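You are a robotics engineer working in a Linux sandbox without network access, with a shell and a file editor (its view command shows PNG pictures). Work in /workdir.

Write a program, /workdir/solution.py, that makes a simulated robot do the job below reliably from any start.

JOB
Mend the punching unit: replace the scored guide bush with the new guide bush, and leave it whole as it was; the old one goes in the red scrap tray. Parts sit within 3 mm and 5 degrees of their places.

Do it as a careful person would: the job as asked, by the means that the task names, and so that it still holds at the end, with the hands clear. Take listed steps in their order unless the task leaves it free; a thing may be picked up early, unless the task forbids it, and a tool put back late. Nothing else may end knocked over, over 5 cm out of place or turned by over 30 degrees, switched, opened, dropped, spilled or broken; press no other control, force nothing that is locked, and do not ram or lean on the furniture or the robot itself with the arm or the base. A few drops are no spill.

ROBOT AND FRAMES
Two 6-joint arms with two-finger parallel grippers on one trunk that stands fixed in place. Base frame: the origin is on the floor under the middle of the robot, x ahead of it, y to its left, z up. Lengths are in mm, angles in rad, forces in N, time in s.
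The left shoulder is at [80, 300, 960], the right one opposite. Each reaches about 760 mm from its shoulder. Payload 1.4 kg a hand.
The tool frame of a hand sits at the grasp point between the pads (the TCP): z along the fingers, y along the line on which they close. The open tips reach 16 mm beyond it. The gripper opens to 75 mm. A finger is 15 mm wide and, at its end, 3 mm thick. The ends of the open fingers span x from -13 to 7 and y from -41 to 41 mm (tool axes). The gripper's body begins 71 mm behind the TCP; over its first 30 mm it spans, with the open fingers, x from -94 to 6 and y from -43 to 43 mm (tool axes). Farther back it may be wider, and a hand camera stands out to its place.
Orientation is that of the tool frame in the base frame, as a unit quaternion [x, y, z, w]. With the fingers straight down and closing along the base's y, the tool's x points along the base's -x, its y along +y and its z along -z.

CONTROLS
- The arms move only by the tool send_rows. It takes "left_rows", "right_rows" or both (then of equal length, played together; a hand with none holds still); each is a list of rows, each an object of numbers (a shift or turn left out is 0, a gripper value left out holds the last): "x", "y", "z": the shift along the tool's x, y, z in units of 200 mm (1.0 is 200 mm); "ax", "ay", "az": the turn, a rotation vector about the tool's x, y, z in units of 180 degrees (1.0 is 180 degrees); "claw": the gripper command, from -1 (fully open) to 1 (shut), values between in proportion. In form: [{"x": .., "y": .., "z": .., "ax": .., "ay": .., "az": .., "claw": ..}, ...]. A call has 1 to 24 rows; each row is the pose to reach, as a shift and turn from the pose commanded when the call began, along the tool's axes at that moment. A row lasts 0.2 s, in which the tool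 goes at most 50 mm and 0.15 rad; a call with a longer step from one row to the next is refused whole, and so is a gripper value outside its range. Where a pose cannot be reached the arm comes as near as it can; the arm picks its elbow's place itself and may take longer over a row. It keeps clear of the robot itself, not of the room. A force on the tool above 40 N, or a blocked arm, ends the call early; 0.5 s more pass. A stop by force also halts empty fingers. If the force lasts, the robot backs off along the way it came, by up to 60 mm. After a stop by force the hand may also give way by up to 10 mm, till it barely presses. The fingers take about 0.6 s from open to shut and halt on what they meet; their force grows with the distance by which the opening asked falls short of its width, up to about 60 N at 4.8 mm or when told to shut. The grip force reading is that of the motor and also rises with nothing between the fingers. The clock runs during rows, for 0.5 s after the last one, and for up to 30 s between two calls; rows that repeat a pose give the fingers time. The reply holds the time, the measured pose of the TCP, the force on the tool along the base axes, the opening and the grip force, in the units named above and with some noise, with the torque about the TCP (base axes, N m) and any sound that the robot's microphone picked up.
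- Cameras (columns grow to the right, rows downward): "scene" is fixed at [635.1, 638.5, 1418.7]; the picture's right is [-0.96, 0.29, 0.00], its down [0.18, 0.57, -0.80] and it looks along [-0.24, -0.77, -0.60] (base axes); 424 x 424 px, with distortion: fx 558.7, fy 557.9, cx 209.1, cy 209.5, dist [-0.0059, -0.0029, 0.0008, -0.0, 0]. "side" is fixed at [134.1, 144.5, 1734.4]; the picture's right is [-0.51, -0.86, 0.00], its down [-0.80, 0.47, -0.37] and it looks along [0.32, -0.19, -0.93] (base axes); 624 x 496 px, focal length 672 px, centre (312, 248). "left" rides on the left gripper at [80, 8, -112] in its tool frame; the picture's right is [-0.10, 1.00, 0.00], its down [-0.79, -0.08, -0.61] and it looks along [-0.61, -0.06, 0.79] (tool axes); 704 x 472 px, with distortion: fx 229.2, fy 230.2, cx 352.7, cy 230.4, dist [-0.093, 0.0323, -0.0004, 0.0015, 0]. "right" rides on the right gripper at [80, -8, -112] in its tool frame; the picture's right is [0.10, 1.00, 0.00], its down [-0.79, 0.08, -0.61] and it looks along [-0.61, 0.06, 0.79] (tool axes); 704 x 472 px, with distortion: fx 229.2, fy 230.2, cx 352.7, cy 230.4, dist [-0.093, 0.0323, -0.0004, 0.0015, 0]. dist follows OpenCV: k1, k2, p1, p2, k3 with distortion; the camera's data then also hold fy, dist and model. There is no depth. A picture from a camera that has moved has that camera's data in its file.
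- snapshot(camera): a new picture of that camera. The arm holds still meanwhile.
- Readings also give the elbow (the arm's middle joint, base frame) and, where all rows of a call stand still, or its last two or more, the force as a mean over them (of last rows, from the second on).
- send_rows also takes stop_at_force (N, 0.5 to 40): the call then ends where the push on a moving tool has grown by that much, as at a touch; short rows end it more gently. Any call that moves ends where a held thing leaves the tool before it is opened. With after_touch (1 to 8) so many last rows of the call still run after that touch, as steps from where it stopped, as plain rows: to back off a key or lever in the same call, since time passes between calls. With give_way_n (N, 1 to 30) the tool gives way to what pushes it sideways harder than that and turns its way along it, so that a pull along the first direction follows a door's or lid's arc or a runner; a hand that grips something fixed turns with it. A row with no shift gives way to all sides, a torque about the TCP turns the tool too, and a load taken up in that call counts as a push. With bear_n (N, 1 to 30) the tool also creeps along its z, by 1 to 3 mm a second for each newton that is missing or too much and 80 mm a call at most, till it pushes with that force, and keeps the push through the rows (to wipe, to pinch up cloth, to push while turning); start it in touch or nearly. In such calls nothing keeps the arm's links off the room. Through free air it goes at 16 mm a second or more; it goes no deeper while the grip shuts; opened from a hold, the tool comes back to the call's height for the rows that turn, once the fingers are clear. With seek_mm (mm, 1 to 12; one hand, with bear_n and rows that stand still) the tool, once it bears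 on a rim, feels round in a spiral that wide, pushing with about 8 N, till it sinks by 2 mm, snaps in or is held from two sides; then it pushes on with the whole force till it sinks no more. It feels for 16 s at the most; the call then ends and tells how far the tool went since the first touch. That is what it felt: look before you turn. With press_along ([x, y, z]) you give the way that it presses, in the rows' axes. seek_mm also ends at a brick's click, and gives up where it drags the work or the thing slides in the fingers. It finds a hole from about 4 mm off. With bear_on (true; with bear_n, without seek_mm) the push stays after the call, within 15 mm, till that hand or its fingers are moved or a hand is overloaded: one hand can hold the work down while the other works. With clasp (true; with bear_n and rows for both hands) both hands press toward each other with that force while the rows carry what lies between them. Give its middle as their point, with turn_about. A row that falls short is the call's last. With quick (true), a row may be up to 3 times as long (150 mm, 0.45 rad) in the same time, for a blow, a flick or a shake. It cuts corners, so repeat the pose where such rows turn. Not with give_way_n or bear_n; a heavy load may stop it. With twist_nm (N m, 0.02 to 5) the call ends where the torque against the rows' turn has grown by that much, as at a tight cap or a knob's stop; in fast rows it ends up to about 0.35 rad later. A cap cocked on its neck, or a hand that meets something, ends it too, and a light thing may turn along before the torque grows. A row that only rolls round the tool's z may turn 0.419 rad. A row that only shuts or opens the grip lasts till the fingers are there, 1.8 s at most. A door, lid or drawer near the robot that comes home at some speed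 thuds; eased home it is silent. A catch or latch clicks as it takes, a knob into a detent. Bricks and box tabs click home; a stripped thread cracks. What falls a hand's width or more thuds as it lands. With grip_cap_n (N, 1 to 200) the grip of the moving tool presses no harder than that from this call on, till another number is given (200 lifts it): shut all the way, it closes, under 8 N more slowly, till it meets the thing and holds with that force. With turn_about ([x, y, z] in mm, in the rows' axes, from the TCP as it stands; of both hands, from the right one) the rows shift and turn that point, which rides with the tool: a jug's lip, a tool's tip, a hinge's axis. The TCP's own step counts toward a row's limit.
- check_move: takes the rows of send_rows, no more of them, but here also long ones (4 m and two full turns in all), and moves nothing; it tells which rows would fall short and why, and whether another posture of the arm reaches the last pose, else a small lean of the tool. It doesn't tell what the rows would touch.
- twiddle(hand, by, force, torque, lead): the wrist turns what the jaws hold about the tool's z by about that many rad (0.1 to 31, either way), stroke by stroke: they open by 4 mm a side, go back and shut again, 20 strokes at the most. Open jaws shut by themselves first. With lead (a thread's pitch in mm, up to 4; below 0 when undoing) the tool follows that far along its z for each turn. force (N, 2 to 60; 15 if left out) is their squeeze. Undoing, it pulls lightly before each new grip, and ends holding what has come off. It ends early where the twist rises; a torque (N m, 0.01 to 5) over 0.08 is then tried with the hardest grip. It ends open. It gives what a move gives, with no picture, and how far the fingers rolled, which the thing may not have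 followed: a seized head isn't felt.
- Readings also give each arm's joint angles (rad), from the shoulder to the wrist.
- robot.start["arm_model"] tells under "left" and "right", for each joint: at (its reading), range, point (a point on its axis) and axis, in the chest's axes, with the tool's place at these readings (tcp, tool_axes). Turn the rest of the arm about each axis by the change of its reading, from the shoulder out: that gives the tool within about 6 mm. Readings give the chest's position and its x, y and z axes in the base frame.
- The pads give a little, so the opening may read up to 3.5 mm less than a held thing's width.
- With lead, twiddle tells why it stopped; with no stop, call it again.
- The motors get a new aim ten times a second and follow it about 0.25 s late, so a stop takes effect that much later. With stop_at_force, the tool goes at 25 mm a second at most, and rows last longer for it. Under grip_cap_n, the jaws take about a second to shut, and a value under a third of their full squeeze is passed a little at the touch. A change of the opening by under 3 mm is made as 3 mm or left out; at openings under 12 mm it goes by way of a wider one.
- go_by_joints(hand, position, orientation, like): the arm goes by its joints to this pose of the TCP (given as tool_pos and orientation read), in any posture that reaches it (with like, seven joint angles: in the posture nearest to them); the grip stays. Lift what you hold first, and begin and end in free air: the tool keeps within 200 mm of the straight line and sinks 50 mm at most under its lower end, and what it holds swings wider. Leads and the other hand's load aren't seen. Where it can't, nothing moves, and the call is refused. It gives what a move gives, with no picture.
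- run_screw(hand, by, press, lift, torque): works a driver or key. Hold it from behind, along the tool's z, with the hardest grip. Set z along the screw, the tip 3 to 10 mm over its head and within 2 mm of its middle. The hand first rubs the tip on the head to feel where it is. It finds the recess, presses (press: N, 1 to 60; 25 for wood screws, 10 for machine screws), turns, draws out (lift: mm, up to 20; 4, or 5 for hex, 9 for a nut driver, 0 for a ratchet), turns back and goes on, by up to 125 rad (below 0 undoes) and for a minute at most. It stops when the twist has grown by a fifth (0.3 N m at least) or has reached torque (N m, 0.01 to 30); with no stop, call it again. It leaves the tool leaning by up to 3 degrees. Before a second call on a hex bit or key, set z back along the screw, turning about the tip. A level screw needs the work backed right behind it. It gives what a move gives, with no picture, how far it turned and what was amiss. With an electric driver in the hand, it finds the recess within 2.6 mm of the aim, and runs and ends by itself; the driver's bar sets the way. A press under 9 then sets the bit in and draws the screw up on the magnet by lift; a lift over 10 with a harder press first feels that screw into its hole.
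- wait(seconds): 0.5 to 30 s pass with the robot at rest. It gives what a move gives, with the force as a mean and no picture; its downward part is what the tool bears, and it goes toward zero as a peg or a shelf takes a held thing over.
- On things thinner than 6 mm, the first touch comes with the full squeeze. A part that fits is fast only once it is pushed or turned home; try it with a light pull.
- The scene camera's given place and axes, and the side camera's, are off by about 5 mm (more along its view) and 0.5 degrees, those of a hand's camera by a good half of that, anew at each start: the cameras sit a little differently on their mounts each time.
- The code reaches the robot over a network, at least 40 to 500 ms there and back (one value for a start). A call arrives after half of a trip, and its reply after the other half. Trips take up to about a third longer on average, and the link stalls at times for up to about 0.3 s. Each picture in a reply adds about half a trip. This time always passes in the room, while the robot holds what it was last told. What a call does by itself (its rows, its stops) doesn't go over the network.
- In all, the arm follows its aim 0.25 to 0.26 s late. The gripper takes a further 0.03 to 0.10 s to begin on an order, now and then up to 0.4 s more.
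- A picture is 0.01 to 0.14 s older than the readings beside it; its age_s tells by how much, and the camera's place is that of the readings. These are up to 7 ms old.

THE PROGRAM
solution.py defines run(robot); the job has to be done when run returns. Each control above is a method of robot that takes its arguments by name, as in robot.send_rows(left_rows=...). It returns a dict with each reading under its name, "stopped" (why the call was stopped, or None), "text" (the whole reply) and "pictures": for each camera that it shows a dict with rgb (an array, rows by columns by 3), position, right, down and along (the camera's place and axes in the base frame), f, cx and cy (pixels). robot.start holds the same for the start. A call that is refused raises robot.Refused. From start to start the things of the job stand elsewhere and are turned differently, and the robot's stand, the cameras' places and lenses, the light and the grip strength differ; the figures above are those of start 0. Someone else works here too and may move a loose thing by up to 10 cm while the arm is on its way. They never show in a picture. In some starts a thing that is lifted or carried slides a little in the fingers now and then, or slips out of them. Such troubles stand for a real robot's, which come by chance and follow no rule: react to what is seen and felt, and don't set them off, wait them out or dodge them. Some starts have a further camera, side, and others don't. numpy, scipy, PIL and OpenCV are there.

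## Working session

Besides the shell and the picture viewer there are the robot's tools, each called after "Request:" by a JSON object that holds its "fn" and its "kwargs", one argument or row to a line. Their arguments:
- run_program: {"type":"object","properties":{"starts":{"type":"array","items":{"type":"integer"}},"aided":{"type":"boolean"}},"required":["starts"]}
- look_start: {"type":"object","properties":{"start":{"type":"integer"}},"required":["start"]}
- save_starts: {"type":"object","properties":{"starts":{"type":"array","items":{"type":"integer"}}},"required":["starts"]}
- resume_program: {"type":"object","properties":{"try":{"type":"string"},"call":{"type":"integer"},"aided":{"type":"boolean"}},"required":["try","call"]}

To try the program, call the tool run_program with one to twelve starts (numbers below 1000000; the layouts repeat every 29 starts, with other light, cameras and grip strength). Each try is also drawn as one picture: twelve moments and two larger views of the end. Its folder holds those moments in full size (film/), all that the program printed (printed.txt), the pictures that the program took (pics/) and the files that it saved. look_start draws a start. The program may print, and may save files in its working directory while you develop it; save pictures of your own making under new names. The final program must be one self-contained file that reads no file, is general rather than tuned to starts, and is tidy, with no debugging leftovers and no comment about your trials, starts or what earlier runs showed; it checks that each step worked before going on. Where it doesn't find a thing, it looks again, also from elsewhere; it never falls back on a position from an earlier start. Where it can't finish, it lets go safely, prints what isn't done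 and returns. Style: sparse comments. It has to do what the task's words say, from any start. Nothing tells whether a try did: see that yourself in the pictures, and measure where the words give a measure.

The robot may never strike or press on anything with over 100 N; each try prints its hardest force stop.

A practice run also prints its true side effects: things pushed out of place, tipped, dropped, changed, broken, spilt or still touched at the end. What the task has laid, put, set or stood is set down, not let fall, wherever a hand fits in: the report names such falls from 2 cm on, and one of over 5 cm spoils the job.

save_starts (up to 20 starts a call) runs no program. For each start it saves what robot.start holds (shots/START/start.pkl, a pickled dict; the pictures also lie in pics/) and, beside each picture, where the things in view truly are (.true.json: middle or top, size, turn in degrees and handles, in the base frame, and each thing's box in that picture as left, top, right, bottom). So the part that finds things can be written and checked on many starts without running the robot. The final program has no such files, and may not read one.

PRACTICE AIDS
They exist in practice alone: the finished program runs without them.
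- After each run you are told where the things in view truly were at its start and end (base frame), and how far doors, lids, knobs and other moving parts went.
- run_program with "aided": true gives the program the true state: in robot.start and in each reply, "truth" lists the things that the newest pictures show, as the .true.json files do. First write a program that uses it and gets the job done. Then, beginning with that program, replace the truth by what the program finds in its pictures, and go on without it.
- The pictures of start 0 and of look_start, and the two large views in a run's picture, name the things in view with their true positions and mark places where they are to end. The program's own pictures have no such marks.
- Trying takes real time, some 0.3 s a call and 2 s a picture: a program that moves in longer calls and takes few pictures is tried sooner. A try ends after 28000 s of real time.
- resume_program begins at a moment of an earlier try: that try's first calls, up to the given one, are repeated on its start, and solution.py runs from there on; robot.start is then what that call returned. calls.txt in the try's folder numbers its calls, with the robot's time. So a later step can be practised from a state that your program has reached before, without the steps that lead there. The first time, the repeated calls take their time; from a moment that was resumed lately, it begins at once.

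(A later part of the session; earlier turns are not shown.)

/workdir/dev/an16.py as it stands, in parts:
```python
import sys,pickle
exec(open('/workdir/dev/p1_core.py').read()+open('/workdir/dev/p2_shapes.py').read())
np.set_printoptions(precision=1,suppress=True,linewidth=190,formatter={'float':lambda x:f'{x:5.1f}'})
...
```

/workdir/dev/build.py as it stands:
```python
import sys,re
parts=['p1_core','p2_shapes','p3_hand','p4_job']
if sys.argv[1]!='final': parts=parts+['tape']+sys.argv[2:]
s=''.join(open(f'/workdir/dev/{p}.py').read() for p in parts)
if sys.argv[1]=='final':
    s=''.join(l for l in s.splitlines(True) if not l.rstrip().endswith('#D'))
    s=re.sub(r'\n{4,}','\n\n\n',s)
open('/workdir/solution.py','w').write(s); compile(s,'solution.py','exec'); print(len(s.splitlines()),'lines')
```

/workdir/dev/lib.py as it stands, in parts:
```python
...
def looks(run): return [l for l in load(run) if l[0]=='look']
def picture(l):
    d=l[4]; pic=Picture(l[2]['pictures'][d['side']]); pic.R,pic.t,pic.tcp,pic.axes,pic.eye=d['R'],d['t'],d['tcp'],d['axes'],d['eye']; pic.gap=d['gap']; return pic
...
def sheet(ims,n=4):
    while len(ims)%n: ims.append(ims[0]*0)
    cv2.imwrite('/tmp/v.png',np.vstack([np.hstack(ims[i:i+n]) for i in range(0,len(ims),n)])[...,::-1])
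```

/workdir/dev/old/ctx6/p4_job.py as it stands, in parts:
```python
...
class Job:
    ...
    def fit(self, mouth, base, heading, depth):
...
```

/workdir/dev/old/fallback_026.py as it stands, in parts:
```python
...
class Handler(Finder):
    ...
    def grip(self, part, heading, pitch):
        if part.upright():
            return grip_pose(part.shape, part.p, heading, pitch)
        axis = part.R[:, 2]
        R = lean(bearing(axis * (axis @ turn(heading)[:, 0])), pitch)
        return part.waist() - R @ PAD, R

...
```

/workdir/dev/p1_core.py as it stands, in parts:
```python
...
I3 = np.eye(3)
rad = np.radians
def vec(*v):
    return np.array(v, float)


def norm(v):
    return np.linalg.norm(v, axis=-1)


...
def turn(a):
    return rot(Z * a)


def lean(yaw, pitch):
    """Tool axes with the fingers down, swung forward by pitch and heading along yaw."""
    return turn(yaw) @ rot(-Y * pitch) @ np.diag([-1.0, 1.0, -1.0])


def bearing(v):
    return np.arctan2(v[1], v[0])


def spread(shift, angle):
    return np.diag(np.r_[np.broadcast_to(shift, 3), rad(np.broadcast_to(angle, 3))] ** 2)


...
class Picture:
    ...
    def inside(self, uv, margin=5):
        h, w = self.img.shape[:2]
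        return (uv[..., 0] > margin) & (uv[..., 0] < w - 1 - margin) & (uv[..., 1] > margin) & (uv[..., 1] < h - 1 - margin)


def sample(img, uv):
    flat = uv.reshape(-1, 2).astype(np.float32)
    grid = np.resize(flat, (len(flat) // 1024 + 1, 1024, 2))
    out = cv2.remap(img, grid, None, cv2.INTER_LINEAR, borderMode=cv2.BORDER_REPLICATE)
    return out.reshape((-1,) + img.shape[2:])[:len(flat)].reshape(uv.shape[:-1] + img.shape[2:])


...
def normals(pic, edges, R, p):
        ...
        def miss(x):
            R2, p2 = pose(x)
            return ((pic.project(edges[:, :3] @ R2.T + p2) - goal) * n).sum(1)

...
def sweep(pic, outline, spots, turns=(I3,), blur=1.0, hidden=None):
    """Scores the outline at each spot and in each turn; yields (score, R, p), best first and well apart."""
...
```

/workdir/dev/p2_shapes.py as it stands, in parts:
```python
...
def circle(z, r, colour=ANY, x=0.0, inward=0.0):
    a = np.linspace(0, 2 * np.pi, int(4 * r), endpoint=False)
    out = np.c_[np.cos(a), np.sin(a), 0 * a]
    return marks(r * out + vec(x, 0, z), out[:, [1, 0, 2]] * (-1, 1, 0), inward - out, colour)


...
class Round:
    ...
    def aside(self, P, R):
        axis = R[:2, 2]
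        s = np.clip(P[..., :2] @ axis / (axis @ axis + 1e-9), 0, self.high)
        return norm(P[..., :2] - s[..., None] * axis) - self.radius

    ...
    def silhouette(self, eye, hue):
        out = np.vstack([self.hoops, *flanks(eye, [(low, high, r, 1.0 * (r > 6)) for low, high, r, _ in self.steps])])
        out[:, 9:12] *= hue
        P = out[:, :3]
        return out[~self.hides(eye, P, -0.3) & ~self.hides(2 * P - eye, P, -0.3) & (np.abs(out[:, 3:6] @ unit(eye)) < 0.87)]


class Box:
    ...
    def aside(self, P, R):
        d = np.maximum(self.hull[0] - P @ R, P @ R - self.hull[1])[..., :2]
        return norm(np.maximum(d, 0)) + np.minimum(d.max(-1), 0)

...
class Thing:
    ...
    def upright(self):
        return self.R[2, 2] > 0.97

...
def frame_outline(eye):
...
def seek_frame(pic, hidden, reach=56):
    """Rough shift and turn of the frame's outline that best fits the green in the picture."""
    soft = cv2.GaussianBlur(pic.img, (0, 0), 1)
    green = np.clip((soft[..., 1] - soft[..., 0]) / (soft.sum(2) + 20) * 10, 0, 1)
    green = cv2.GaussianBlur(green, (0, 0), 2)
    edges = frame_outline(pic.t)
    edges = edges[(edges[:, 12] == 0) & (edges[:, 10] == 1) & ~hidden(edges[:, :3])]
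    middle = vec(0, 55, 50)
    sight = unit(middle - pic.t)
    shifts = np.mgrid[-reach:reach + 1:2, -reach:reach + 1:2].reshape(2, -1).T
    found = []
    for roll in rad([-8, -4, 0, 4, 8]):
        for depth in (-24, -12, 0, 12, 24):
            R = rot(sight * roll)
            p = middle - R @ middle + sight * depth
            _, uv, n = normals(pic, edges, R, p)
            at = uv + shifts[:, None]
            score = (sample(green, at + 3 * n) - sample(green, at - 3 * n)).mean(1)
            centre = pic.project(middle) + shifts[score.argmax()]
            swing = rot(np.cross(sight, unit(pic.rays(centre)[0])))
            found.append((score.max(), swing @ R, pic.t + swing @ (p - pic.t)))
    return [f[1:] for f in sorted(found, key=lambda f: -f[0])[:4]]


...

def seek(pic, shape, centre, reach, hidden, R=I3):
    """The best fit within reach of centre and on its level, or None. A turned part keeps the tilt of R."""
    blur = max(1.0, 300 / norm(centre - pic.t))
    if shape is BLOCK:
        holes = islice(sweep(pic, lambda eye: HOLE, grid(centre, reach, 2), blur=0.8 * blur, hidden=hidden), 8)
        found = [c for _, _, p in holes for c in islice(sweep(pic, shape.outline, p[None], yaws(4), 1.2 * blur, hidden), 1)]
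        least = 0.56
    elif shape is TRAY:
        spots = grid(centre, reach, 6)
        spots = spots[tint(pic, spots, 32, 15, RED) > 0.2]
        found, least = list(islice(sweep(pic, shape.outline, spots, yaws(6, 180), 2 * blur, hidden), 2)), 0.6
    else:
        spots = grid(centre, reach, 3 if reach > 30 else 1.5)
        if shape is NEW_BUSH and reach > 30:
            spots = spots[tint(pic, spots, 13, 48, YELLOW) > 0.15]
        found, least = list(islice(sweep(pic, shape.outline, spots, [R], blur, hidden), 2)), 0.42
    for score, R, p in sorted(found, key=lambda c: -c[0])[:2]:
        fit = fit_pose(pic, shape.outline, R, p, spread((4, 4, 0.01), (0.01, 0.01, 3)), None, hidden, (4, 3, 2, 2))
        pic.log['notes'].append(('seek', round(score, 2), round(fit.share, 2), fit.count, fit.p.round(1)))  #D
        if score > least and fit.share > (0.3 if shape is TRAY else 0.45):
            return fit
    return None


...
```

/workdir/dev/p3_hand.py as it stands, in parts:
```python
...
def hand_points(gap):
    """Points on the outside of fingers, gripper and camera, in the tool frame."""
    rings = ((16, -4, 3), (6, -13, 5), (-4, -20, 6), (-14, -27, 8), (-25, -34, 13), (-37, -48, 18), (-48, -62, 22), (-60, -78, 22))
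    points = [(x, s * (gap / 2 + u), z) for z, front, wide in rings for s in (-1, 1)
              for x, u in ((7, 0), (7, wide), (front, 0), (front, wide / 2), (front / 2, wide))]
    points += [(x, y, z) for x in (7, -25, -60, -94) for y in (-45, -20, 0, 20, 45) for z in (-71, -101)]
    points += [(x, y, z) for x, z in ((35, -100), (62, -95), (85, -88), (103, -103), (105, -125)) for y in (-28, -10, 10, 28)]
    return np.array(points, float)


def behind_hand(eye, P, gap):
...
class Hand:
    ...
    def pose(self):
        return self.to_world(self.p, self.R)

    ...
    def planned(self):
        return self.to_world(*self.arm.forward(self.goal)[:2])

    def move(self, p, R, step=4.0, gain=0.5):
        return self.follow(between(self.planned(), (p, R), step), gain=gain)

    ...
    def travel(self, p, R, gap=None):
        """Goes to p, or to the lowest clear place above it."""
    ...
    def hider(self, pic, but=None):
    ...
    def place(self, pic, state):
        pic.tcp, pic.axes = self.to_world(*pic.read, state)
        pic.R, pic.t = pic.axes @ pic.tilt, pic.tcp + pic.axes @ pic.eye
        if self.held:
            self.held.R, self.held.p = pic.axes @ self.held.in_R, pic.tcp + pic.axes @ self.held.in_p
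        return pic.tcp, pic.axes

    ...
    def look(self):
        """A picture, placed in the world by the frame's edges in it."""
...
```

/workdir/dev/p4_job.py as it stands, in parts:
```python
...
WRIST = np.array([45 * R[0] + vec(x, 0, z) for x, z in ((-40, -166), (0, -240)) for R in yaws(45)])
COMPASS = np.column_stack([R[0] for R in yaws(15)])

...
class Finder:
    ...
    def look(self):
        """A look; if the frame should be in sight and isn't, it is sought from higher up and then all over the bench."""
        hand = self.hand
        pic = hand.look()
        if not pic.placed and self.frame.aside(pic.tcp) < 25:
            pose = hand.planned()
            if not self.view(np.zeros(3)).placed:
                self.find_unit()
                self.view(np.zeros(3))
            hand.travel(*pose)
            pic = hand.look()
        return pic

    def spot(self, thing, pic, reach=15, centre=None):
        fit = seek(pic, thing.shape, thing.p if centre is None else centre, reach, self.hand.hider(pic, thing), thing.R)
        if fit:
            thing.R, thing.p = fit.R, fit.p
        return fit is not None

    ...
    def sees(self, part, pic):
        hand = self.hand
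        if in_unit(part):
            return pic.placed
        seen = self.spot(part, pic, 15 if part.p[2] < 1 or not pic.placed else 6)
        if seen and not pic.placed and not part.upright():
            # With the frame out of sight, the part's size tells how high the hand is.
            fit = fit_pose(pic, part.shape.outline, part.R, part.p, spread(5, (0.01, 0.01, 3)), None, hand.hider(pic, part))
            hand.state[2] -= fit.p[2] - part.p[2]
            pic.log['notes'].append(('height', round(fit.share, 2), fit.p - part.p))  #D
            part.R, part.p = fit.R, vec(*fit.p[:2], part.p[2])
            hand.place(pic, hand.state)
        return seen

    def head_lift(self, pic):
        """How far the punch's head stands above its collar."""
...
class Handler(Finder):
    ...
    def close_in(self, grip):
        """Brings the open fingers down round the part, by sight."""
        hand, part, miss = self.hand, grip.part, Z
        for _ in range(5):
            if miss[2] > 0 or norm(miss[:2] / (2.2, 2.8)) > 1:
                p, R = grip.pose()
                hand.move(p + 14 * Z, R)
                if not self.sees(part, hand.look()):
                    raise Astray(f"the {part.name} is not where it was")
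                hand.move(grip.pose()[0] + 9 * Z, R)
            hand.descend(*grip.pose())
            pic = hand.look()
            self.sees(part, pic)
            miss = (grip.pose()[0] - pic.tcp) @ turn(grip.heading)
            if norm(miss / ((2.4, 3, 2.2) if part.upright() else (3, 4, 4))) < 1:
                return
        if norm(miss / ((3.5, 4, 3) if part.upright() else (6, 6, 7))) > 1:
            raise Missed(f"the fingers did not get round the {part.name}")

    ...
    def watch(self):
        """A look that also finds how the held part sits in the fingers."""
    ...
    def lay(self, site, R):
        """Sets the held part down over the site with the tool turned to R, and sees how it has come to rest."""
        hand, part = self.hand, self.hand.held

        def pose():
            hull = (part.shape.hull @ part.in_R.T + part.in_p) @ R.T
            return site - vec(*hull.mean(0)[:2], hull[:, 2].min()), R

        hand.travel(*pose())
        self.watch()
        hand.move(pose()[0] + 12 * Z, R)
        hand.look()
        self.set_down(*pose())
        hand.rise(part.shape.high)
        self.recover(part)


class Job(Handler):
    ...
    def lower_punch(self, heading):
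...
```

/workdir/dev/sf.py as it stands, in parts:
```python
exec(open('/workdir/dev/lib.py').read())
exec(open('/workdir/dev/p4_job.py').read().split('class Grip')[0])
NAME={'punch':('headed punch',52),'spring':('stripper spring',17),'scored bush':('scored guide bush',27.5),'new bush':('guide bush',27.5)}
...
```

```bash
cd /workdir; mkdir -p dev/old/ctx9a; cp dev/p[1-4]_*.py dev/old/ctx9a/
python3 - <<'E'
import re
def sub(f,a,b):
    s=open(f).read(); assert s.count(a)==1,(f,a,s.count(a)); open(f,'w').write(s.replace(a,b))
sub('dev/p3_hand.py','(front, wide / 2), (front / 2, wide))]','(front, wide), (front / 2, wide))]')
# silhouette for lying parts
sub('dev/p2_shapes.py','''def seek(pic, shape, centre, reach, hidden, R=I3):
    """The best fit within reach of centre and on its level, or None. A turned part keeps the tilt of R."""
    blur = max(1.0, 300 / norm(centre - pic.t))
''','''def seek(pic, thing, centre, reach, hidden):
    """The best fit within reach of centre and on its level, or None. A turned part keeps its tilt."""
    shape, blur = thing.shape, max(1.0, 300 / norm(centre - pic.t))
''')
sub('dev/p2_shapes.py','''        found, least = list(islice(sweep(pic, shape.outline, spots, [R], blur, hidden), 2)), 0.42
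''','''        outline = shape.outline if thing.upright() else lambda eye: shape.silhouette(eye, thing.hue)
        found, least = list(islice(sweep(pic, outline, spots, [thing.R], blur, hidden), 2)), 0.42
''')
sub('dev/p4_job.py','seek(pic, thing.shape, thing.p if centre is None else centre, reach, self.hand.hider(pic, thing), thing.R)','seek(pic, thing, thing.p if centre is None else centre, reach, self.hand.hider(pic, thing))')
sub('dev/p2_shapes.py','''            score = (sample(green, at + 3 * n) - sample(green, at - 3 * n)).mean(1)
''','''            score = (sample(green, at + 3 * n) - sample(green, at - 3 * n)).sum(1)
''')
sub('dev/p4_job.py','''            hand.state[2] -= fit.p[2] - part.p[2]
            pic.log['notes'].append(('height', round(fit.share, 2), fit.p - part.p))  #D
            part.R, part.p = fit.R, vec(*fit.p[:2], part.p[2])
            hand.place(pic, hand.state)
''','''            pic.log['notes'].append(('height', round(fit.share, 2), fit.p - part.p))  #D
            if abs(fit.p[2] - part.p[2]) > 2.5:
                hand.state[2] -= 0.7 * (fit.p[2] - part.p[2])
                hand.place(pic, hand.state)
                self.spot(part, pic)
''')
sub('dev/p4_job.py','''        if not pic.placed and self.frame.aside(pic.tcp) < 25:
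''','''        if not pic.placed and self.frame.aside(pic.tcp) < 25 and pitch_of(pic.axes) < STEEP:
''')
E
grep -n "bearing(np.cross(" dev/p*.py; sed -n 1,60p dev/sum.py
```

```text
dev/p4_job.py:317:        base, heading = hand.foot(), bearing(np.cross(hand.planned()[1][:, 1], Z))
dev/p4_job.py:400:        LOG.append(('turn', part.name, round(best[0]), grip.at, grip.width, round(np.degrees(grip.heading - hand.heading(part.p))), round(np.degrees(grip.pitch)), site, round(np.degrees(bearing(np.cross(R[:, 1], Z)) - hand.heading(site))), round(np.degrees(np.arctan2(-R[2, 0], -R[2, 2])))))  #D
dev/p4_job.py:463:        heading, force, heights = bearing(np.cross(hand.planned()[1][:, 1], Z)), abs(force), []
dev/p4_job.py:599:            self.lower_punch(bearing(np.cross(R[:, 1], Z)))
exec(open('/workdir/dev/lib.py').read())
NAME={'punch':('headed punch',52),'spring':('stripper spring',17),'scored bush':('scored guide bush',27.5),'new bush':('guide bush',27.5)}
def f(v): return '('+' '.join(f'{x:.0f}' for x in np.ravel(v))+')'
for run in sys.argv[1:]:
    run=run.rstrip('/').split('/')[-1]; print('==',run,open(f'/workdir/runs/{run}/printed.txt').read()[-300:].replace('\n',' | ')); T={}; k=-1; call=0; notes=[]
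    for l in load(run):
        if l[0]=='look':
            k+=1; call+=1; T=truth(l,T); notes=[n for n in l[4]['notes'] if n[0]=='any']
            if not l[4]['share']>.62 and l[1]!='lookout': print(f'  {k} unplaced {l[1]} {l[4]["share"]:.2f}')
            if notes: 
                b=sorted(notes,key=lambda n:-n[2]-n[3]); o=[n for n in b if norm(n[4]-b[0][4])>12]
                print(f'  {k} any',*b[0][1:4],'other',*(o[0][1:4] if o else ''))
        elif l[0]=='send':
            call+=1
            if l[2]['stopped']: print('  STOP',l[2]['stopped'][:70])
        elif l[0]=='drop': print(f' {k} c{call} drop',l[1],f(l[2]))
        elif l[0]=='astray' and 'slipped' not in l[1]: print(f' {k} c{call}',l[1])
        elif l[0]=='turn': print('  turn',l[2],'at',round(l[3]),'sw/pitch',l[5],l[6],'->',f(l[7]),l[8],l[9])
        elif l[0]=='found':
            n,h=NAME[l[1]]; c=l[2]+h*l[3]
            print('  found',l[1],f(c),f't{np.degrees(np.arccos(np.clip(l[3][2],-1,1))):.0f}',*(['err',f(c-toW(T,n)[0]),'T',T[n].get('tilt')] if n in T else []))
```

```bash
cd /workdir
cat > dev/ed.py <<'E'
def sub(f,a,b,n=1):
    f='/workdir/dev/'+{'1':'p1_core','2':'p2_shapes','3':'p3_hand','4':'p4_job'}.get(f,f)+'.py'
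    s=open(f).read(); assert s.count(a)==n,(f,a,s.count(a)); open(f,'w').write(s.replace(a,b))
E
python3 - <<'E'
exec(open('/workdir/dev/ed.py').read())
sub('1','''def spread(shift, angle):''','''def heading_of(R):
    return bearing(np.cross(R[:, 1], Z))


def pitch_of(R):
    return np.arctan2(-R[2, 0], -R[2, 2])


def spread(shift, angle):''')
sub('4','bearing(np.cross(hand.planned()[1][:, 1], Z))','heading_of(hand.planned()[1])',2)
sub('4','self.lower_punch(bearing(np.cross(R[:, 1], Z)))','self.lower_punch(heading_of(R))')
sub('4','''COMPASS = ''','''# With the fingers pitched up farther than this, the camera looks over the frame.
STEEP = rad(62)
COMPASS = ''')
sub('4','''        hand.travel(*pose())
        self.watch()
        hand.move(pose()[0] + 12 * Z, R)
''','''        if pitch_of(R) > STEEP:
            with suppress(Missed):
                hand.travel(pose()[0] - 45 * turn(heading_of(R)) @ X, lean(heading_of(R), STEEP - 0.1))
                hand.look()
        hand.travel(*pose())
        self.watch()
        hand.move(pose()[0] + 12 * Z, R)
''')
sub('4','''        hand, part, miss = self.hand, grip.part, Z
''','''        hand, part, miss, held_up = self.hand, grip.part, Z, 0
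''')
sub('4','''            if norm(miss / ((2.4, 3, 2.2) if part.upright() else (3, 4, 4))) < 1:
                return
''','''            held_up += miss[2] < -7
            if held_up > 1 or norm(miss / ((2.4, 3, 2.2) if part.upright() else (3, 4, 4))) < 1:
                break
''')
E
python3 dev/build.py dev xt
```

```text
1696 lines
```

Request:
{"fn": "run_program", "kwargs": {
  "starts": [8,10],
  "aided": true
}}

```text
start 8: the program ran to its end; ended at 405 s after 172 calls; force stops 0; side effects: none; picture: runs/033_start8/film.png
truly, at the start (base frame, mm): guide bush middle [414.0, -153.0, 767.0], turned -161.0 degrees; stripper spring middle [483.0, -122.0, 849.0], turned -90.0 degrees; spring collar middle [483.0, -122.0, 871.0], turned -90.0 degrees; headed punch middle [483.0, -122.0, 838.0], turned -90.0 degrees; scored guide bush middle [483.0, -122.0, 811.0], turned -90.0 degrees; red scrap tray top [473.0, 100.0, 744.0], turned -90.0 degrees; blue plug gauge middle [425.0, 297.0, 773.0], turned -90.0 degrees; green plug gauge middle [449.0, 253.0, 773.0], turned -90.0 degrees; white plug gauge middle [473.0, 297.0, 773.0], turned -90.0 degrees; red plug gauge middle [497.0, 253.0, 773.0], turned -90.0 degrees; gauge block middle [473.0, 275.0, 751.0], turned -90.0 degrees; yellow plug gauge middle [521.0, 297.0, 773.0], turned -90.0 degrees; tool block middle [463.0, -215.0, 755.0], turned -90.0 degrees; stamped bracket middle [417.0, 470.0, 751.0], turned -90.0 degrees; punching unit frame middle [483.0, -66.0, 781.0], turned -90.0 degrees; scrap tray middle [473.0, 100.0, 754.0], turned -90.0 degrees
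truly, at the end (base frame, mm): guide bush middle [488.0, -37.0, 849.0], turned 120.0 degrees; stripper spring middle [484.0, -123.0, 849.0], turned -90.0 degrees; spring collar middle [484.0, -124.0, 871.0], turned -92.0 degrees; headed punch middle [484.0, -123.0, 838.0], turned -90.0 degrees; scored guide bush middle [483.0, -122.0, 812.0], turned -90.0 degrees; red scrap tray top [473.0, 100.0, 744.0], turned -90.0 degrees; punching unit frame middle [483.0, -67.0, 781.0], turned -90.0 degrees; leaflet middle [680.0, -83.0, 873.0], turned -94.0 degrees; scrap tray middle [473.0, 100.0, 754.0], turned -90.0 degrees; tool block middle [463.0, -215.0, 755.0], turned -90.0 degrees; blue plug gauge middle [425.0, 297.0, 773.0], turned -90.0 degrees; green plug gauge middle [449.0, 253.0, 773.0], turned -90.0 degrees; white plug gauge middle [473.0, 297.0, 773.0], turned -90.0 degrees; red plug gauge middle [497.0, 253.0, 773.0], turned -90.0 degrees; gauge block middle [473.0, 275.0, 751.0], turned -90.0 degrees; yellow plug gauge middle [521.0, 297.0, 773.0], turned -90.0 degrees
Trouble the new bush is not where it was

start 10: the program ran to its end; ended at 36 s after 8 calls; force stops 0; side effects: none; picture: runs/033_start10/film.png
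truly, at the start (base frame, mm): guide bush middle [536.0, -300.0, 767.0], turned 30.0 degrees; stripper spring middle [483.0, -122.0, 849.0], turned -90.0 degrees; spring collar middle [483.0, -122.0, 871.0], turned -90.0 degrees; headed punch middle [483.0, -122.0, 838.0], turned -90.0 degrees; scored guide bush middle [483.0, -122.0, 811.0], turned -90.0 degrees; red scrap tray top [473.0, 100.0, 744.0], turned -90.0 degrees; tool block middle [463.0, -215.0, 755.0], turned -90.0 degrees; scrap tray middle [473.0, 100.0, 754.0], turned -90.0 degrees; punching unit frame middle [483.0, -66.0, 781.0], turned -90.0 degrees; green plug gauge middle [449.0, 253.0, 773.0], turned -90.0 degrees; blue plug gauge middle [425.0, 297.0, 773.0], turned -90.0 degrees; red plug gauge middle [497.0, 253.0, 773.0], turned -90.0 degrees; white plug gauge middle [473.0, 297.0, 773.0], turned -90.0 degrees; gauge block middle [473.0, 275.0, 751.0], turned -90.0 degrees; yellow plug gauge middle [521.0, 297.0, 773.0], turned -90.0 degrees; leaflet middle [668.0, 18.0, 873.0], turned -92.0 degrees
truly, at the end (base frame, mm): guide bush middle [536.0, -300.0, 767.0], turned 30.0 degrees; stripper spring middle [483.0, -122.0, 849.0], turned -90.0 degrees; spring collar middle [483.0, -122.0, 871.0], turned -90.0 degrees; headed punch middle [483.0, -122.0, 838.0], turned -90.0 degrees; scored guide bush middle [483.0, -122.0, 811.0], turned -90.0 degrees; red scrap tray top [473.0, 100.0, 744.0], turned -90.0 degrees; tool block middle [463.0, -215.0, 755.0], turned -90.0 degrees; punching unit frame middle [483.0, -66.0, 781.0], turned -90.0 degrees; blue plug gauge middle [425.0, 297.0, 773.0], turned -90.0 degrees; green plug gauge middle [449.0, 253.0, 773.0], turned -90.0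 degrees; white plug gauge middle [473.0, 297.0, 773.0], turned -90.0 degrees; leaflet middle [668.0, 18.0, 873.0], turned -92.0 degrees; red plug gauge middle [497.0, 253.0, 773.0], turned -90.0 degrees; gauge block middle [473.0, 275.0, 751.0], turned -90.0 degrees; yellow plug gauge middle [521.0, 297.0, 773.0], turned -90.0 degrees; stamped bracket middle [417.0, 470.0, 751.0], turned -90.0 degrees
Trouble the new bush has moved
```

```bash
cd /workdir; python3 dev/sum.py runs/033*; cat dev/show.py; cat dev/lib.py; cat dev/full.py
```

```text
== 033_start10 Trouble the new bush has moved | 
  3 unplaced grasp 0.46
== 033_start8 Trouble the new bush is not where it was | 
 9 c28 drop new bush (-57 40 -0)
  12 any 81 0.99 0.7 other 79 0.54 0.26
  found new bush (-62 33 15) t81 err (1 -0 -1) T 81
  turn 260 at 10 sw/pitch 21 39 -> (-80 0 0) -90 39
 23 c74 the fingers did not get round the new bush
  turn 288 at 10 sw/pitch 21 39 -> (-80 60 0) -90 39
  41 any 81 1.05 0.67 other 79 0.43 0.27
  found new bush (-84 66 16) t81 err (0 -0 1) T 81
  turn 171 at 10 sw/pitch -94 15 -> (0 80 82) -45 88
  47 unplaced lay 0.52
  49 unplaced release 0.41
  52 any 1 0.95 0.78 other 47 0.51 0.33
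  found new bush (6 82 104) t0 err (1 -3 -5) T 0
 52 c170 TRIAL OK
exec(open('/workdir/dev/lib.py').read())
NAME={'punch':('spring collar',85),'spring':('stripper spring',17),'scored bush':('scored guide bush',27.5),'new bush':('guide bush',27.5)}
def f(v): return '('+' '.join(f'{x:.1f}' for x in np.ravel(v))+')'
def fmt(n): return ' '.join(f(x) if isinstance(x,np.ndarray) else str(x) for x in n)
run=sys.argv[1]; a,b=(int(sys.argv[2]),int(sys.argv[3])) if len(sys.argv)>3 else (0,9999); sends='s' in sys.argv[4:]
k=-1; T={}; call=0
for l in load(run):
    if l[0]=='send':
        call+=1
        if sends and a<=k<b: r=l[2]; s=l[1]; print(f"      c{call} n{l[7]} t{r['clock']:.0f} tcp{f(l[5][0])} lag{f(vec(*r[s+'_tool_pos'])-l[3])} F{f(r[s+'_ft_force'])} Mz{r[s+'_moment'][2]} g{r[s+'_finger_gap']} {r['stopped'] or ''}", l[6] and list(l[6]) or '')
        elif l[2]['stopped'] or 'out of reach' in l[2]['text']:
            if a<=k<b: print('   STOP',call,l[2]['stopped'],[x for x in l[2]['text'].split('\n') if 'reach' in x])
    elif l[0]=='look':
        k+=1; call+=1; T=truth(l,T); d=l[4]
        if not a<=k<b: continue
        t=f"{k} c{call} {l[1]} {d['share']:.2f}/{d['count']} tcp{f(d['tcp'])} g{d['gap']:.1f}"
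        if d['held']:
            R,p=d['things'][d['held']]; t+=f" part{f(p)} tilt{f(np.degrees(R[:2,2]))}"
            n,h=NAME[d['held']]
            if n in truth(l) and 'punching unit frame' in T: t+=f" err{f(p+R[:,2]*h-toW(T,n)[0])} T{T[n].get('tilt')}"
        print(t,'|'.join(fmt(n) for n in d['notes']))
    elif l[0] in('rub','wring'):
        if a<=k<b: print(f(l[2])+(f'F{l[3]:.0f}' if l[0]=='wring' else ''),end=' ')
    elif l[0] not in('mount',) and a<=k<b: print('  ',fmt(l[:2]),*[f(np.r_[x[0],np.degrees(x[1:])]) if l[0]=='plan' else f(x) if isinstance(x,np.ndarray) else x for x in l[2:]])
import sys,pickle,time,glob
exec(''.join(open(f'/workdir/dev/{p}.py').read() for p in ('p1_core','p2_shapes','p3_hand')))
np.set_printoptions(precision=1,suppress=True,linewidth=200)
def load(run):
    return pickle.load(open(f'/workdir/runs/{run}/log.pkl','rb'))
def looks(run): return [l for l in load(run) if l[0]=='look']
def picture(l):
    d=l[4]; pic=Picture(l[2]['pictures'][d['side']]); pic.R,pic.t,pic.tcp,pic.axes,pic.eye=d['R'],d['t'],d['tcp'],d['axes'],d['eye']; pic.gap=d['gap']; return pic
def truth(l,known=None):
    T=dict(known or {}); T.update({t['name']:t for t in l[2].get('truth',[])}); return T
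def toW(T,name):
    fr=T['punching unit frame']; yaw=rad(fr['yaw']+90); O=vec(*fr['centre'])-turn(yaw)@vec(0,55.5,41)
    return turn(-yaw)@(vec(*T[name]['centre'])-O),rad(T[name]['yaw']-fr['yaw'])
def crop(pic,C,w,S=400,label='',marks=()):
    c=pic.project(C); k=S/w*((C-pic.t)@pic.R[:,2])/230
    M=np.array([[-k,0,S/2+k*c[0]],[0,-k,S/2+k*c[1]]])
    a=cv2.warpAffine(pic.img,M,(S,S),flags=cv2.INTER_CUBIC); a=(255*(a.clip(0,255)/max(1,np.percentile(a,99.7))).clip(0,1)**0.8).astype(np.uint8).copy()
    for P in marks:
        for u in pic.project(P)@M[:,:2].T+M[:,2]: cv2.circle(a,(int(u[0]),int(u[1])),1,(0,255,255),-1)
    cv2.putText(a,label,(4,16),0,.5,(0,255,255),1); return a
def sheet(ims,n=4):
    while len(ims)%n: ims.append(ims[0]*0)
    cv2.imwrite('/tmp/v.png',np.vstack([np.hstack(ims[i:i+n]) for i in range(0,len(ims),n)])[...,::-1])
exec(open('/workdir/dev/lib.py').read())
ims=[]
for a in sys.argv[1:]:
    run,idx=a.split(':'); L=looks(run)
    for i in map(int,idx.split(',')):
        pic=picture(L[i]); im=pic.img[::-1,::-1].clip(0,255); im=(255*(im/np.percentile(im,99.5)).clip(0,1)**.8).astype(np.uint8)[60:].copy()
        cv2.putText(im,f'{run[-9:]} {i} {L[i][1]}',(4,16),0,.5,(0,255,255),1); ims.append(im)
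sheet(ims,min(2,len(ims)))
```

```bash
cd /workdir; python3 dev/show.py 033_start10; python3 dev/show.py 033_start8 10 24;  python3 dev/show.py 033_start8 43 60; python3 dev/full.py 033_start10:1,3 033_start8:46,55
```

```text
0 c3 lookout 0.00/0 tcp(289.5 299.2 1049.7) g74.9 
1 c4 lookout 0.00/0 tcp(288.4 -299.3 1050.4) g74.9 
2 c6 find 0.82/267 tcp(-82.0 -43.3 285.4) g74.9 seek 0.71 0.65 118 (51.6 -175.6 -0.0)|seek 0.71 0.72 162 (14.1 -92.0 -0.0)|seek 0.87 0.53 103 (-8.6 223.9 0.0)
   plan new bush (0.0 1.5 18.0)
3 c8 grasp 0.46/48 tcp(49.3 -175.5 64.9) g57.0 seek 0.76 0.8 149 (62.0 -185.4 0.0)
10 c31 views 0.94/300 tcp(-105.5 2.8 191.9) g75.0 
11 c33 views 0.98/251 tcp(-107.1 34.1 187.9) g75.0 
12 c35 views 0.84/254 tcp(-77.2 -19.3 206.5) g75.0 any 81 0.99 0.7 (-62.4 33.0 15.2) 0|any 81 0.99 0.7 (-62.4 33.0 15.2) 0|any 81 0.99 0.7 (-62.4 33.0 15.2) 0|any 81 0.99 0.7 (-62.4 33.0 15.2) 0|any 80 0.88 0.75 (-62.1 33.0 14.8) 0|any 81 0.87 0.76 (-62.4 33.3 14.7) 0|any 80 0.88 0.74 (-62.1 32.9 14.9) 0|any 81 0.88 0.74 (-62.3 33.1 14.9) 0|any 81 0.65 0.38 (-64.5 32.3 15.6) 0|any 82 0.59 0.39 (-59.8 30.4 15.4) 0|any 81 0.7 0.42 (-63.1 30.7 15.6) 0|any 104 0.53 0.41 (-65.7 32.1 17.4) 0|any 111 0.59 0.39 (-64.1 32.9 15.1) 0|any 81 0.41 0.37 (-63.8 37.9 16.1) 0|any 80 0.25 0.25 (-16.5 87.8 97.7) 0|any 81 0.23 0.27 (-16.5 86.6 97.8) 0|any 117 0.52 0.4 (-63.0 34.1 18.3) 0|any 98 0.55 0.42 (-61.9 33.6 15.0) 0|any 79 0.54 0.26 (21.8 -107.7 45.4) 0|any 81 0.24 0.25 (-18.7 84.1 97.2) 0|any 81 0.24 0.24 (-18.9 83.8 97.4) 0|any 60 0.27 0.16 (79.3 160.2 13.1) 0|any 60 0.25 0.15 (79.3 160.0 13.1) 0|any 79 0.31 0.28 (-21.1 85.3 97.3) 0|any 79 0.46 0.17 (76.6 176.3 15.2) 0
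   found new bush (-80.2 12.5 10.8) (0.6 0.7 0.2) 43.35
   turn new bush 260 10 24 21 39 (-80.0 0.0 0.0) -90 39
13 c37 grasp 0.96/306 tcp(-77.0 12.9 187.7) g40.0 seek 0.91 0.8 154 (-80.5 12.5 10.8)
14 c40 close_in 0.92/119 tcp(-79.8 13.8 31.3) g40.0 seek 0.93 0.66 123 (-79.4 14.6 10.8)
15 c46 close_in 0.91/95 tcp(-78.4 17.2 16.5) g40.0 seek 0.91 0.57 106 (-77.6 16.4 10.8)
16 c48 close_in 0.90/113 tcp(-73.2 20.3 32.1) g40.0 seek 0.92 0.65 121 (-79.9 14.7 10.8)
17 c53 close_in 0.92/98 tcp(-79.8 16.8 17.4) g40.0 seek 0.88 0.65 120 (-77.7 15.8 10.8)
18 c55 close_in 0.79/108 tcp(-72.1 21.5 33.7) g40.0 seek 0.89 0.58 109 (-79.8 15.9 10.8)
19 c61 close_in 0.93/85 tcp(-76.3 17.8 17.2) g40.0 seek 0.91 0.57 106 (-77.4 17.7 10.8)
20 c63 close_in 0.88/102 tcp(-70.6 23.1 32.1) g40.0 seek 0.91 0.68 126 (-79.5 15.0 10.8)
21 c67 close_in 0.94/102 tcp(-81.2 17.5 18.0) g40.0 seek 0.88 0.64 118 (-77.5 17.2 10.8)
22 c69 close_in 0.92/109 tcp(-69.6 22.2 34.2) g40.0 seek 0.94 0.68 126 (-80.0 14.0 10.8)
23 c74 close_in 0.95/95 tcp(-79.2 16.1 17.0) g40.0 seek 0.9 0.59 110 (-77.7 16.5 10.8)
   astray the fingers did not get round the new bush
   turn new bush 288 10 24 21 39 (-80.0 60.0 0.0) -90 39
43 c141 close_in 0.86/123 tcp(-93.8 81.2 34.6) g39.9 seek 0.93 0.81 153 (-99.3 89.6 11.5)
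44 c147 close_in 0.81/86 tcp(-95.3 84.0 19.7) g39.9 seek 0.9 0.85 159 (-99.3 89.8 11.5)
45 c149 grasp 0.78/83 tcp(-95.2 84.1 19.6) g22.9 
46 c152 lay 0.79/221 tcp(-55.5 95.8 116.1) g22.9 part(-55.8 95.6 105.4) tilt(37.8 -6.9) err(-0.7 -0.2 -1.2) T42 
47 c154 lay 0.52/66 tcp(-8.3 83.2 116.6) g22.9 part(-3.0 81.5 107.5) tilt(8.9 -0.8) err(-3.7 -5.4 -8.4) T7 held 0.85 58 (-0.1 -0.1 -0.0) (-0.1 -0.4 0.0)
48 c156 lay 0.63/95 tcp(-11.6 83.8 102.4) g22.9 part(-6.0 82.0 93.5) tilt(6.9 -0.3) err(-7.7 -4.6 -7.2) T6 
49 c159 release 0.41/75 tcp(-8.9 84.5 94.6) g22.9 part(-3.5 82.9 85.5) tilt(8.1 -1.4) err(-7.6 -3.3 -7.3) T7 
50 c165 views 0.94/247 tcp(-29.8 65.0 208.7) g45.9 
51 c167 views 0.98/261 tcp(-31.9 97.0 186.1) g45.9 
52 c170 views 0.88/141 tcp(-0.4 47.2 198.7) g45.9 any 1 0.97 0.67 (6.4 86.8 108.4) 0|any 1 0.97 0.65 (6.4 86.8 108.4) 0|any 160 0.67 0.33 (5.9 84.4 108.6) 0|any 163 0.64 0.35 (5.1 86.7 109.3) 0|any 157 0.67 0.36 (4.8 85.8 111.9) 0|any 157 0.66 0.36 (4.9 86.0 111.7) 0|any 1 0.95 0.78 (6.1 82.4 103.9) 0|any 5 0.88 0.6 (7.8 84.4 104.3) 0|any 11 0.73 0.41 (5.1 82.7 108.3) 0|any 1 0.95 0.78 (6.1 82.4 103.8) 0|any 80 0.46 0.3 (3.9 73.2 98.1) 0|any 80 0.47 0.35 (17.4 83.7 97.7) 0|any 78 0.49 0.31 (7.6 89.0 97.4) 0|any 80 0.49 0.32 (17.4 83.5 97.8) 0|any 80 0.44 0.29 (121.9 33.8 16.3) 0|any 80 0.39 0.34 (3.9 96.4 98.0) 0|any 47 0.51 0.33 (134.9 -34.6 45.9) 0|any 79 0.48 0.32 (-0.3 102.5 97.9) 0|any 80 0.34 0.3 (132.0 43.2 15.8) 0|any 46 0.47 0.3 (136.3 -37.8 40.6) 0|any 80 0.51 0.16 (86.2 206.4 15.6) 0|any 58 0.26 0.33 (128.9 59.0 32.0) 0|any 34 0.3 0.24 (73.6 201.2 24.5) 0|any 81 0.33 0.35 (129.5 34.0 16.3) 0|any 45 0.44 0.34 (138.0 -35.2 36.9) 0
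   found new bush (6.2 82.1 76.3) (0.0 0.0 1.0) 43.35
   astray TRIAL OK
   plan new bush (9.4 30.2 30.0)
53 c172 grasp 0.98/173 tcp(-0.3 74.6 184.5) g56.9 seek 0.75 0.44 70 (8.7 88.7 76.3)Traceback (most recent call last):
  File "/workdir/dev/full.py", line 6, in <module>
    pic=picture(L[i]); im=pic.img[::-1,::-1].clip(0,255); im=(255*(im/np.percentile(im,99.5)).clip(0,1)**.8).astype(np.uint8)[60:].copy()
                ~^^^
IndexError: list index out of range
```

View /tmp/v.png

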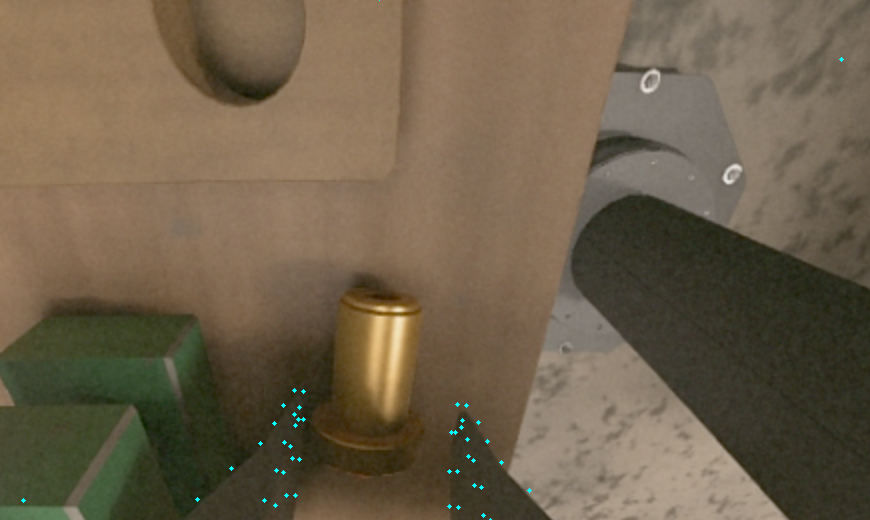

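```bash
cd /workdir; python3 dev/show.py 033_start8 14 17 s | cut -c1-150; python3 dev/full.py 033_start10:2,3 033_start8:15,47
```

```text
14 c40 close_in 0.92/119 tcp(-79.8 13.8 31.3) g40.0 seek 0.93 0.66 123 (-79.4 14.6 10.8)
      c41 n2 t119 tcp(-75.7 17.9 27.0) lag(-3.9 -2.8 0.9) F(-2.8 -2.5 1.8) Mz0.07 g40.0  
      c42 n1 t120 tcp(-76.6 17.9 22.6) lag(-1.9 -1.7 1.3) F(-1.4 -1.0 0.7) Mz0.05 g40.0  
      c43 n1 t122 tcp(-75.9 18.2 21.8) lag(-0.7 -1.1 2.8) F(-1.9 -1.5 0.5) Mz0.08 g40.0  
      c44 n1 t123 tcp(-77.5 18.0 19.0) lag(-1.3 -1.0 2.6) F(-0.9 -1.2 0.2) Mz0.06 g40.0  
      c45 n1 t124 tcp(-77.6 17.7 16.7) lag(-1.5 -1.2 1.8) F(-3.4 -1.5 3.7) Mz0.0 g40.0  
15 c46 close_in 0.91/95 tcp(-78.4 17.2 16.5) g40.0 seek 0.91 0.57 106 (-77.6 16.4 10.8)
      c47 n4 t127 tcp(-72.3 20.9 33.4) lag(-3.6 -3.7 -7.9) F(0.4 -0.1 -2.3) Mz-0.01 g40.0  
16 c48 close_in 0.90/113 tcp(-73.2 20.3 32.1) g40.0 seek 0.92 0.65 121 (-79.9 14.7 10.8)
      c49 n2 t129 tcp(-76.5 17.4 28.2) lag(3.1 1.5 6.4) F(0.4 0.5 2.6) Mz-0.07 g40.0  
      c50 n1 t130 tcp(-80.1 16.5 21.0) lag(1.3 -0.4 3.9) F(0.4 0.3 0.8) Mz0.04 g40.0  
      c51 n1 t131 tcp(-79.7 17.3 19.0) lag(0.1 -0.6 2.9) F(-1.3 -1.2 2.2) Mz0.05 g40.0  
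      c52 n1 t132 tcp(-80.2 17.1 16.9) lag(-1.9 -1.3 1.9) F(-2.1 -2.7 2.0) Mz0.06 g40.0  
```

View /tmp/v.png

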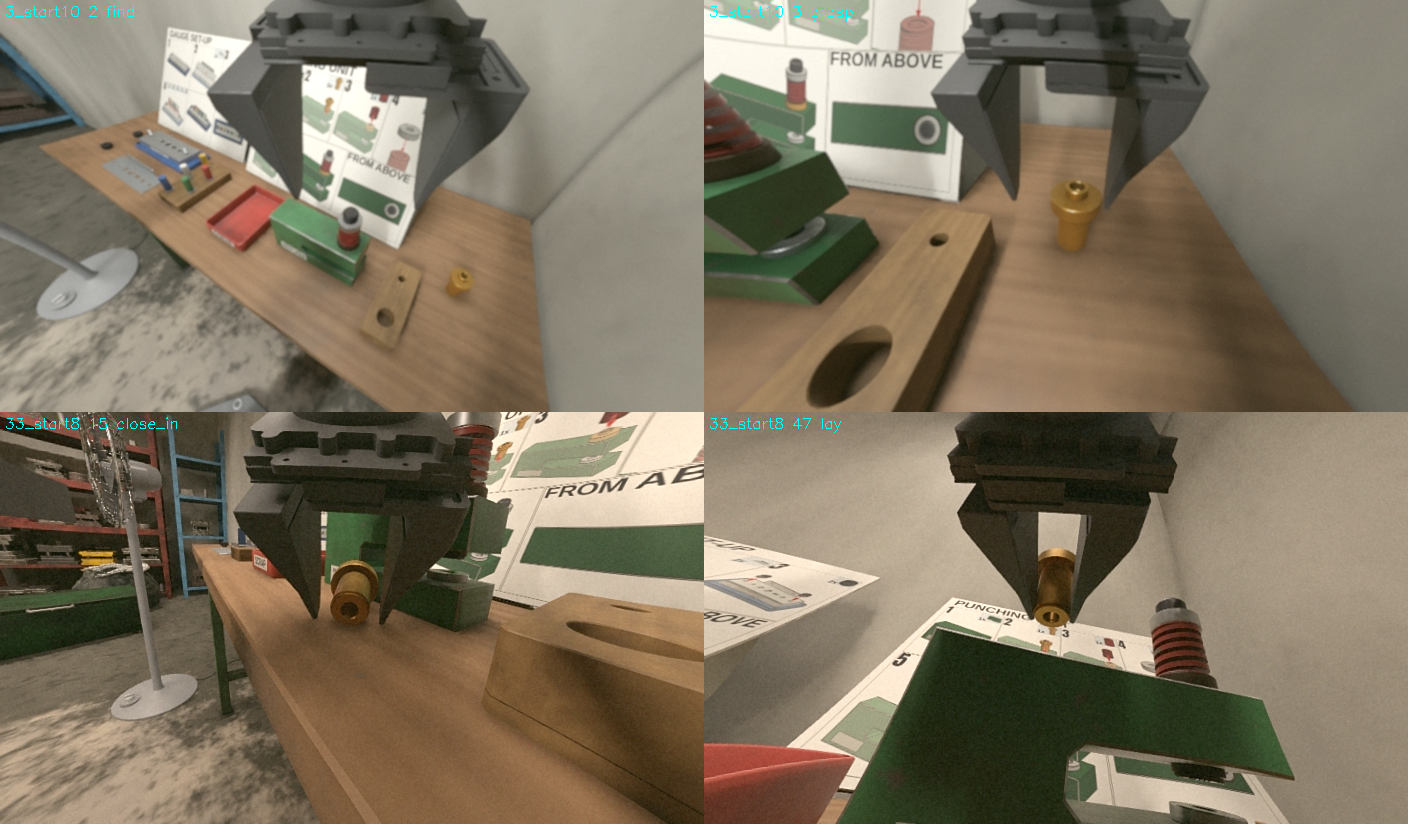

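```bash
cd /workdir; cat > dev/ovl.py <<'E'
exec(open('/workdir/dev/lib.py').read())
ims=[]
for a in sys.argv[1:]:
    run,idx=a.split(':'); L=looks(run)
    for i in map(int,idx.split(',')):
        pic=picture(L[i]); e=frame_outline(pic.t); P,uv,n=normals(pic,e,I3,np.zeros(3))
        ok=pic.inside(uv)&~behind_hand(pic.eye,(P-pic.tcp)@pic.axes,pic.gap)
        im=pic.img.clip(0,255); im=(255*(im/np.percentile(im,99.5)).clip(0,1)**.7).astype(np.uint8); im=cv2.resize(im,None,fx=2,fy=2,interpolation=cv2.INTER_CUBIC)
        for u in uv[ok]: cv2.circle(im,(int(2*u[0]+.5),int(2*u[1]+.5)),1,(255,0,255),-1)
        c=np.clip((2*uv[ok].mean(0)).astype(int),(300,300),(1408-300,944-300))
        im=im[c[1]-300:c[1]+300,c[0]-300:c[0]+300][::-1,::-1].copy()
        cv2.putText(im,f'{run[-9:]} {i} {L[i][1]} {L[i][4]["share"]:.2f}',(4,16),0,.5,(0,255,255),1); ims.append(im)
sheet(ims,min(2,len(ims)))
E
python3 dev/ovl.py 033_start10:2,3
```

```text
(no output)
```

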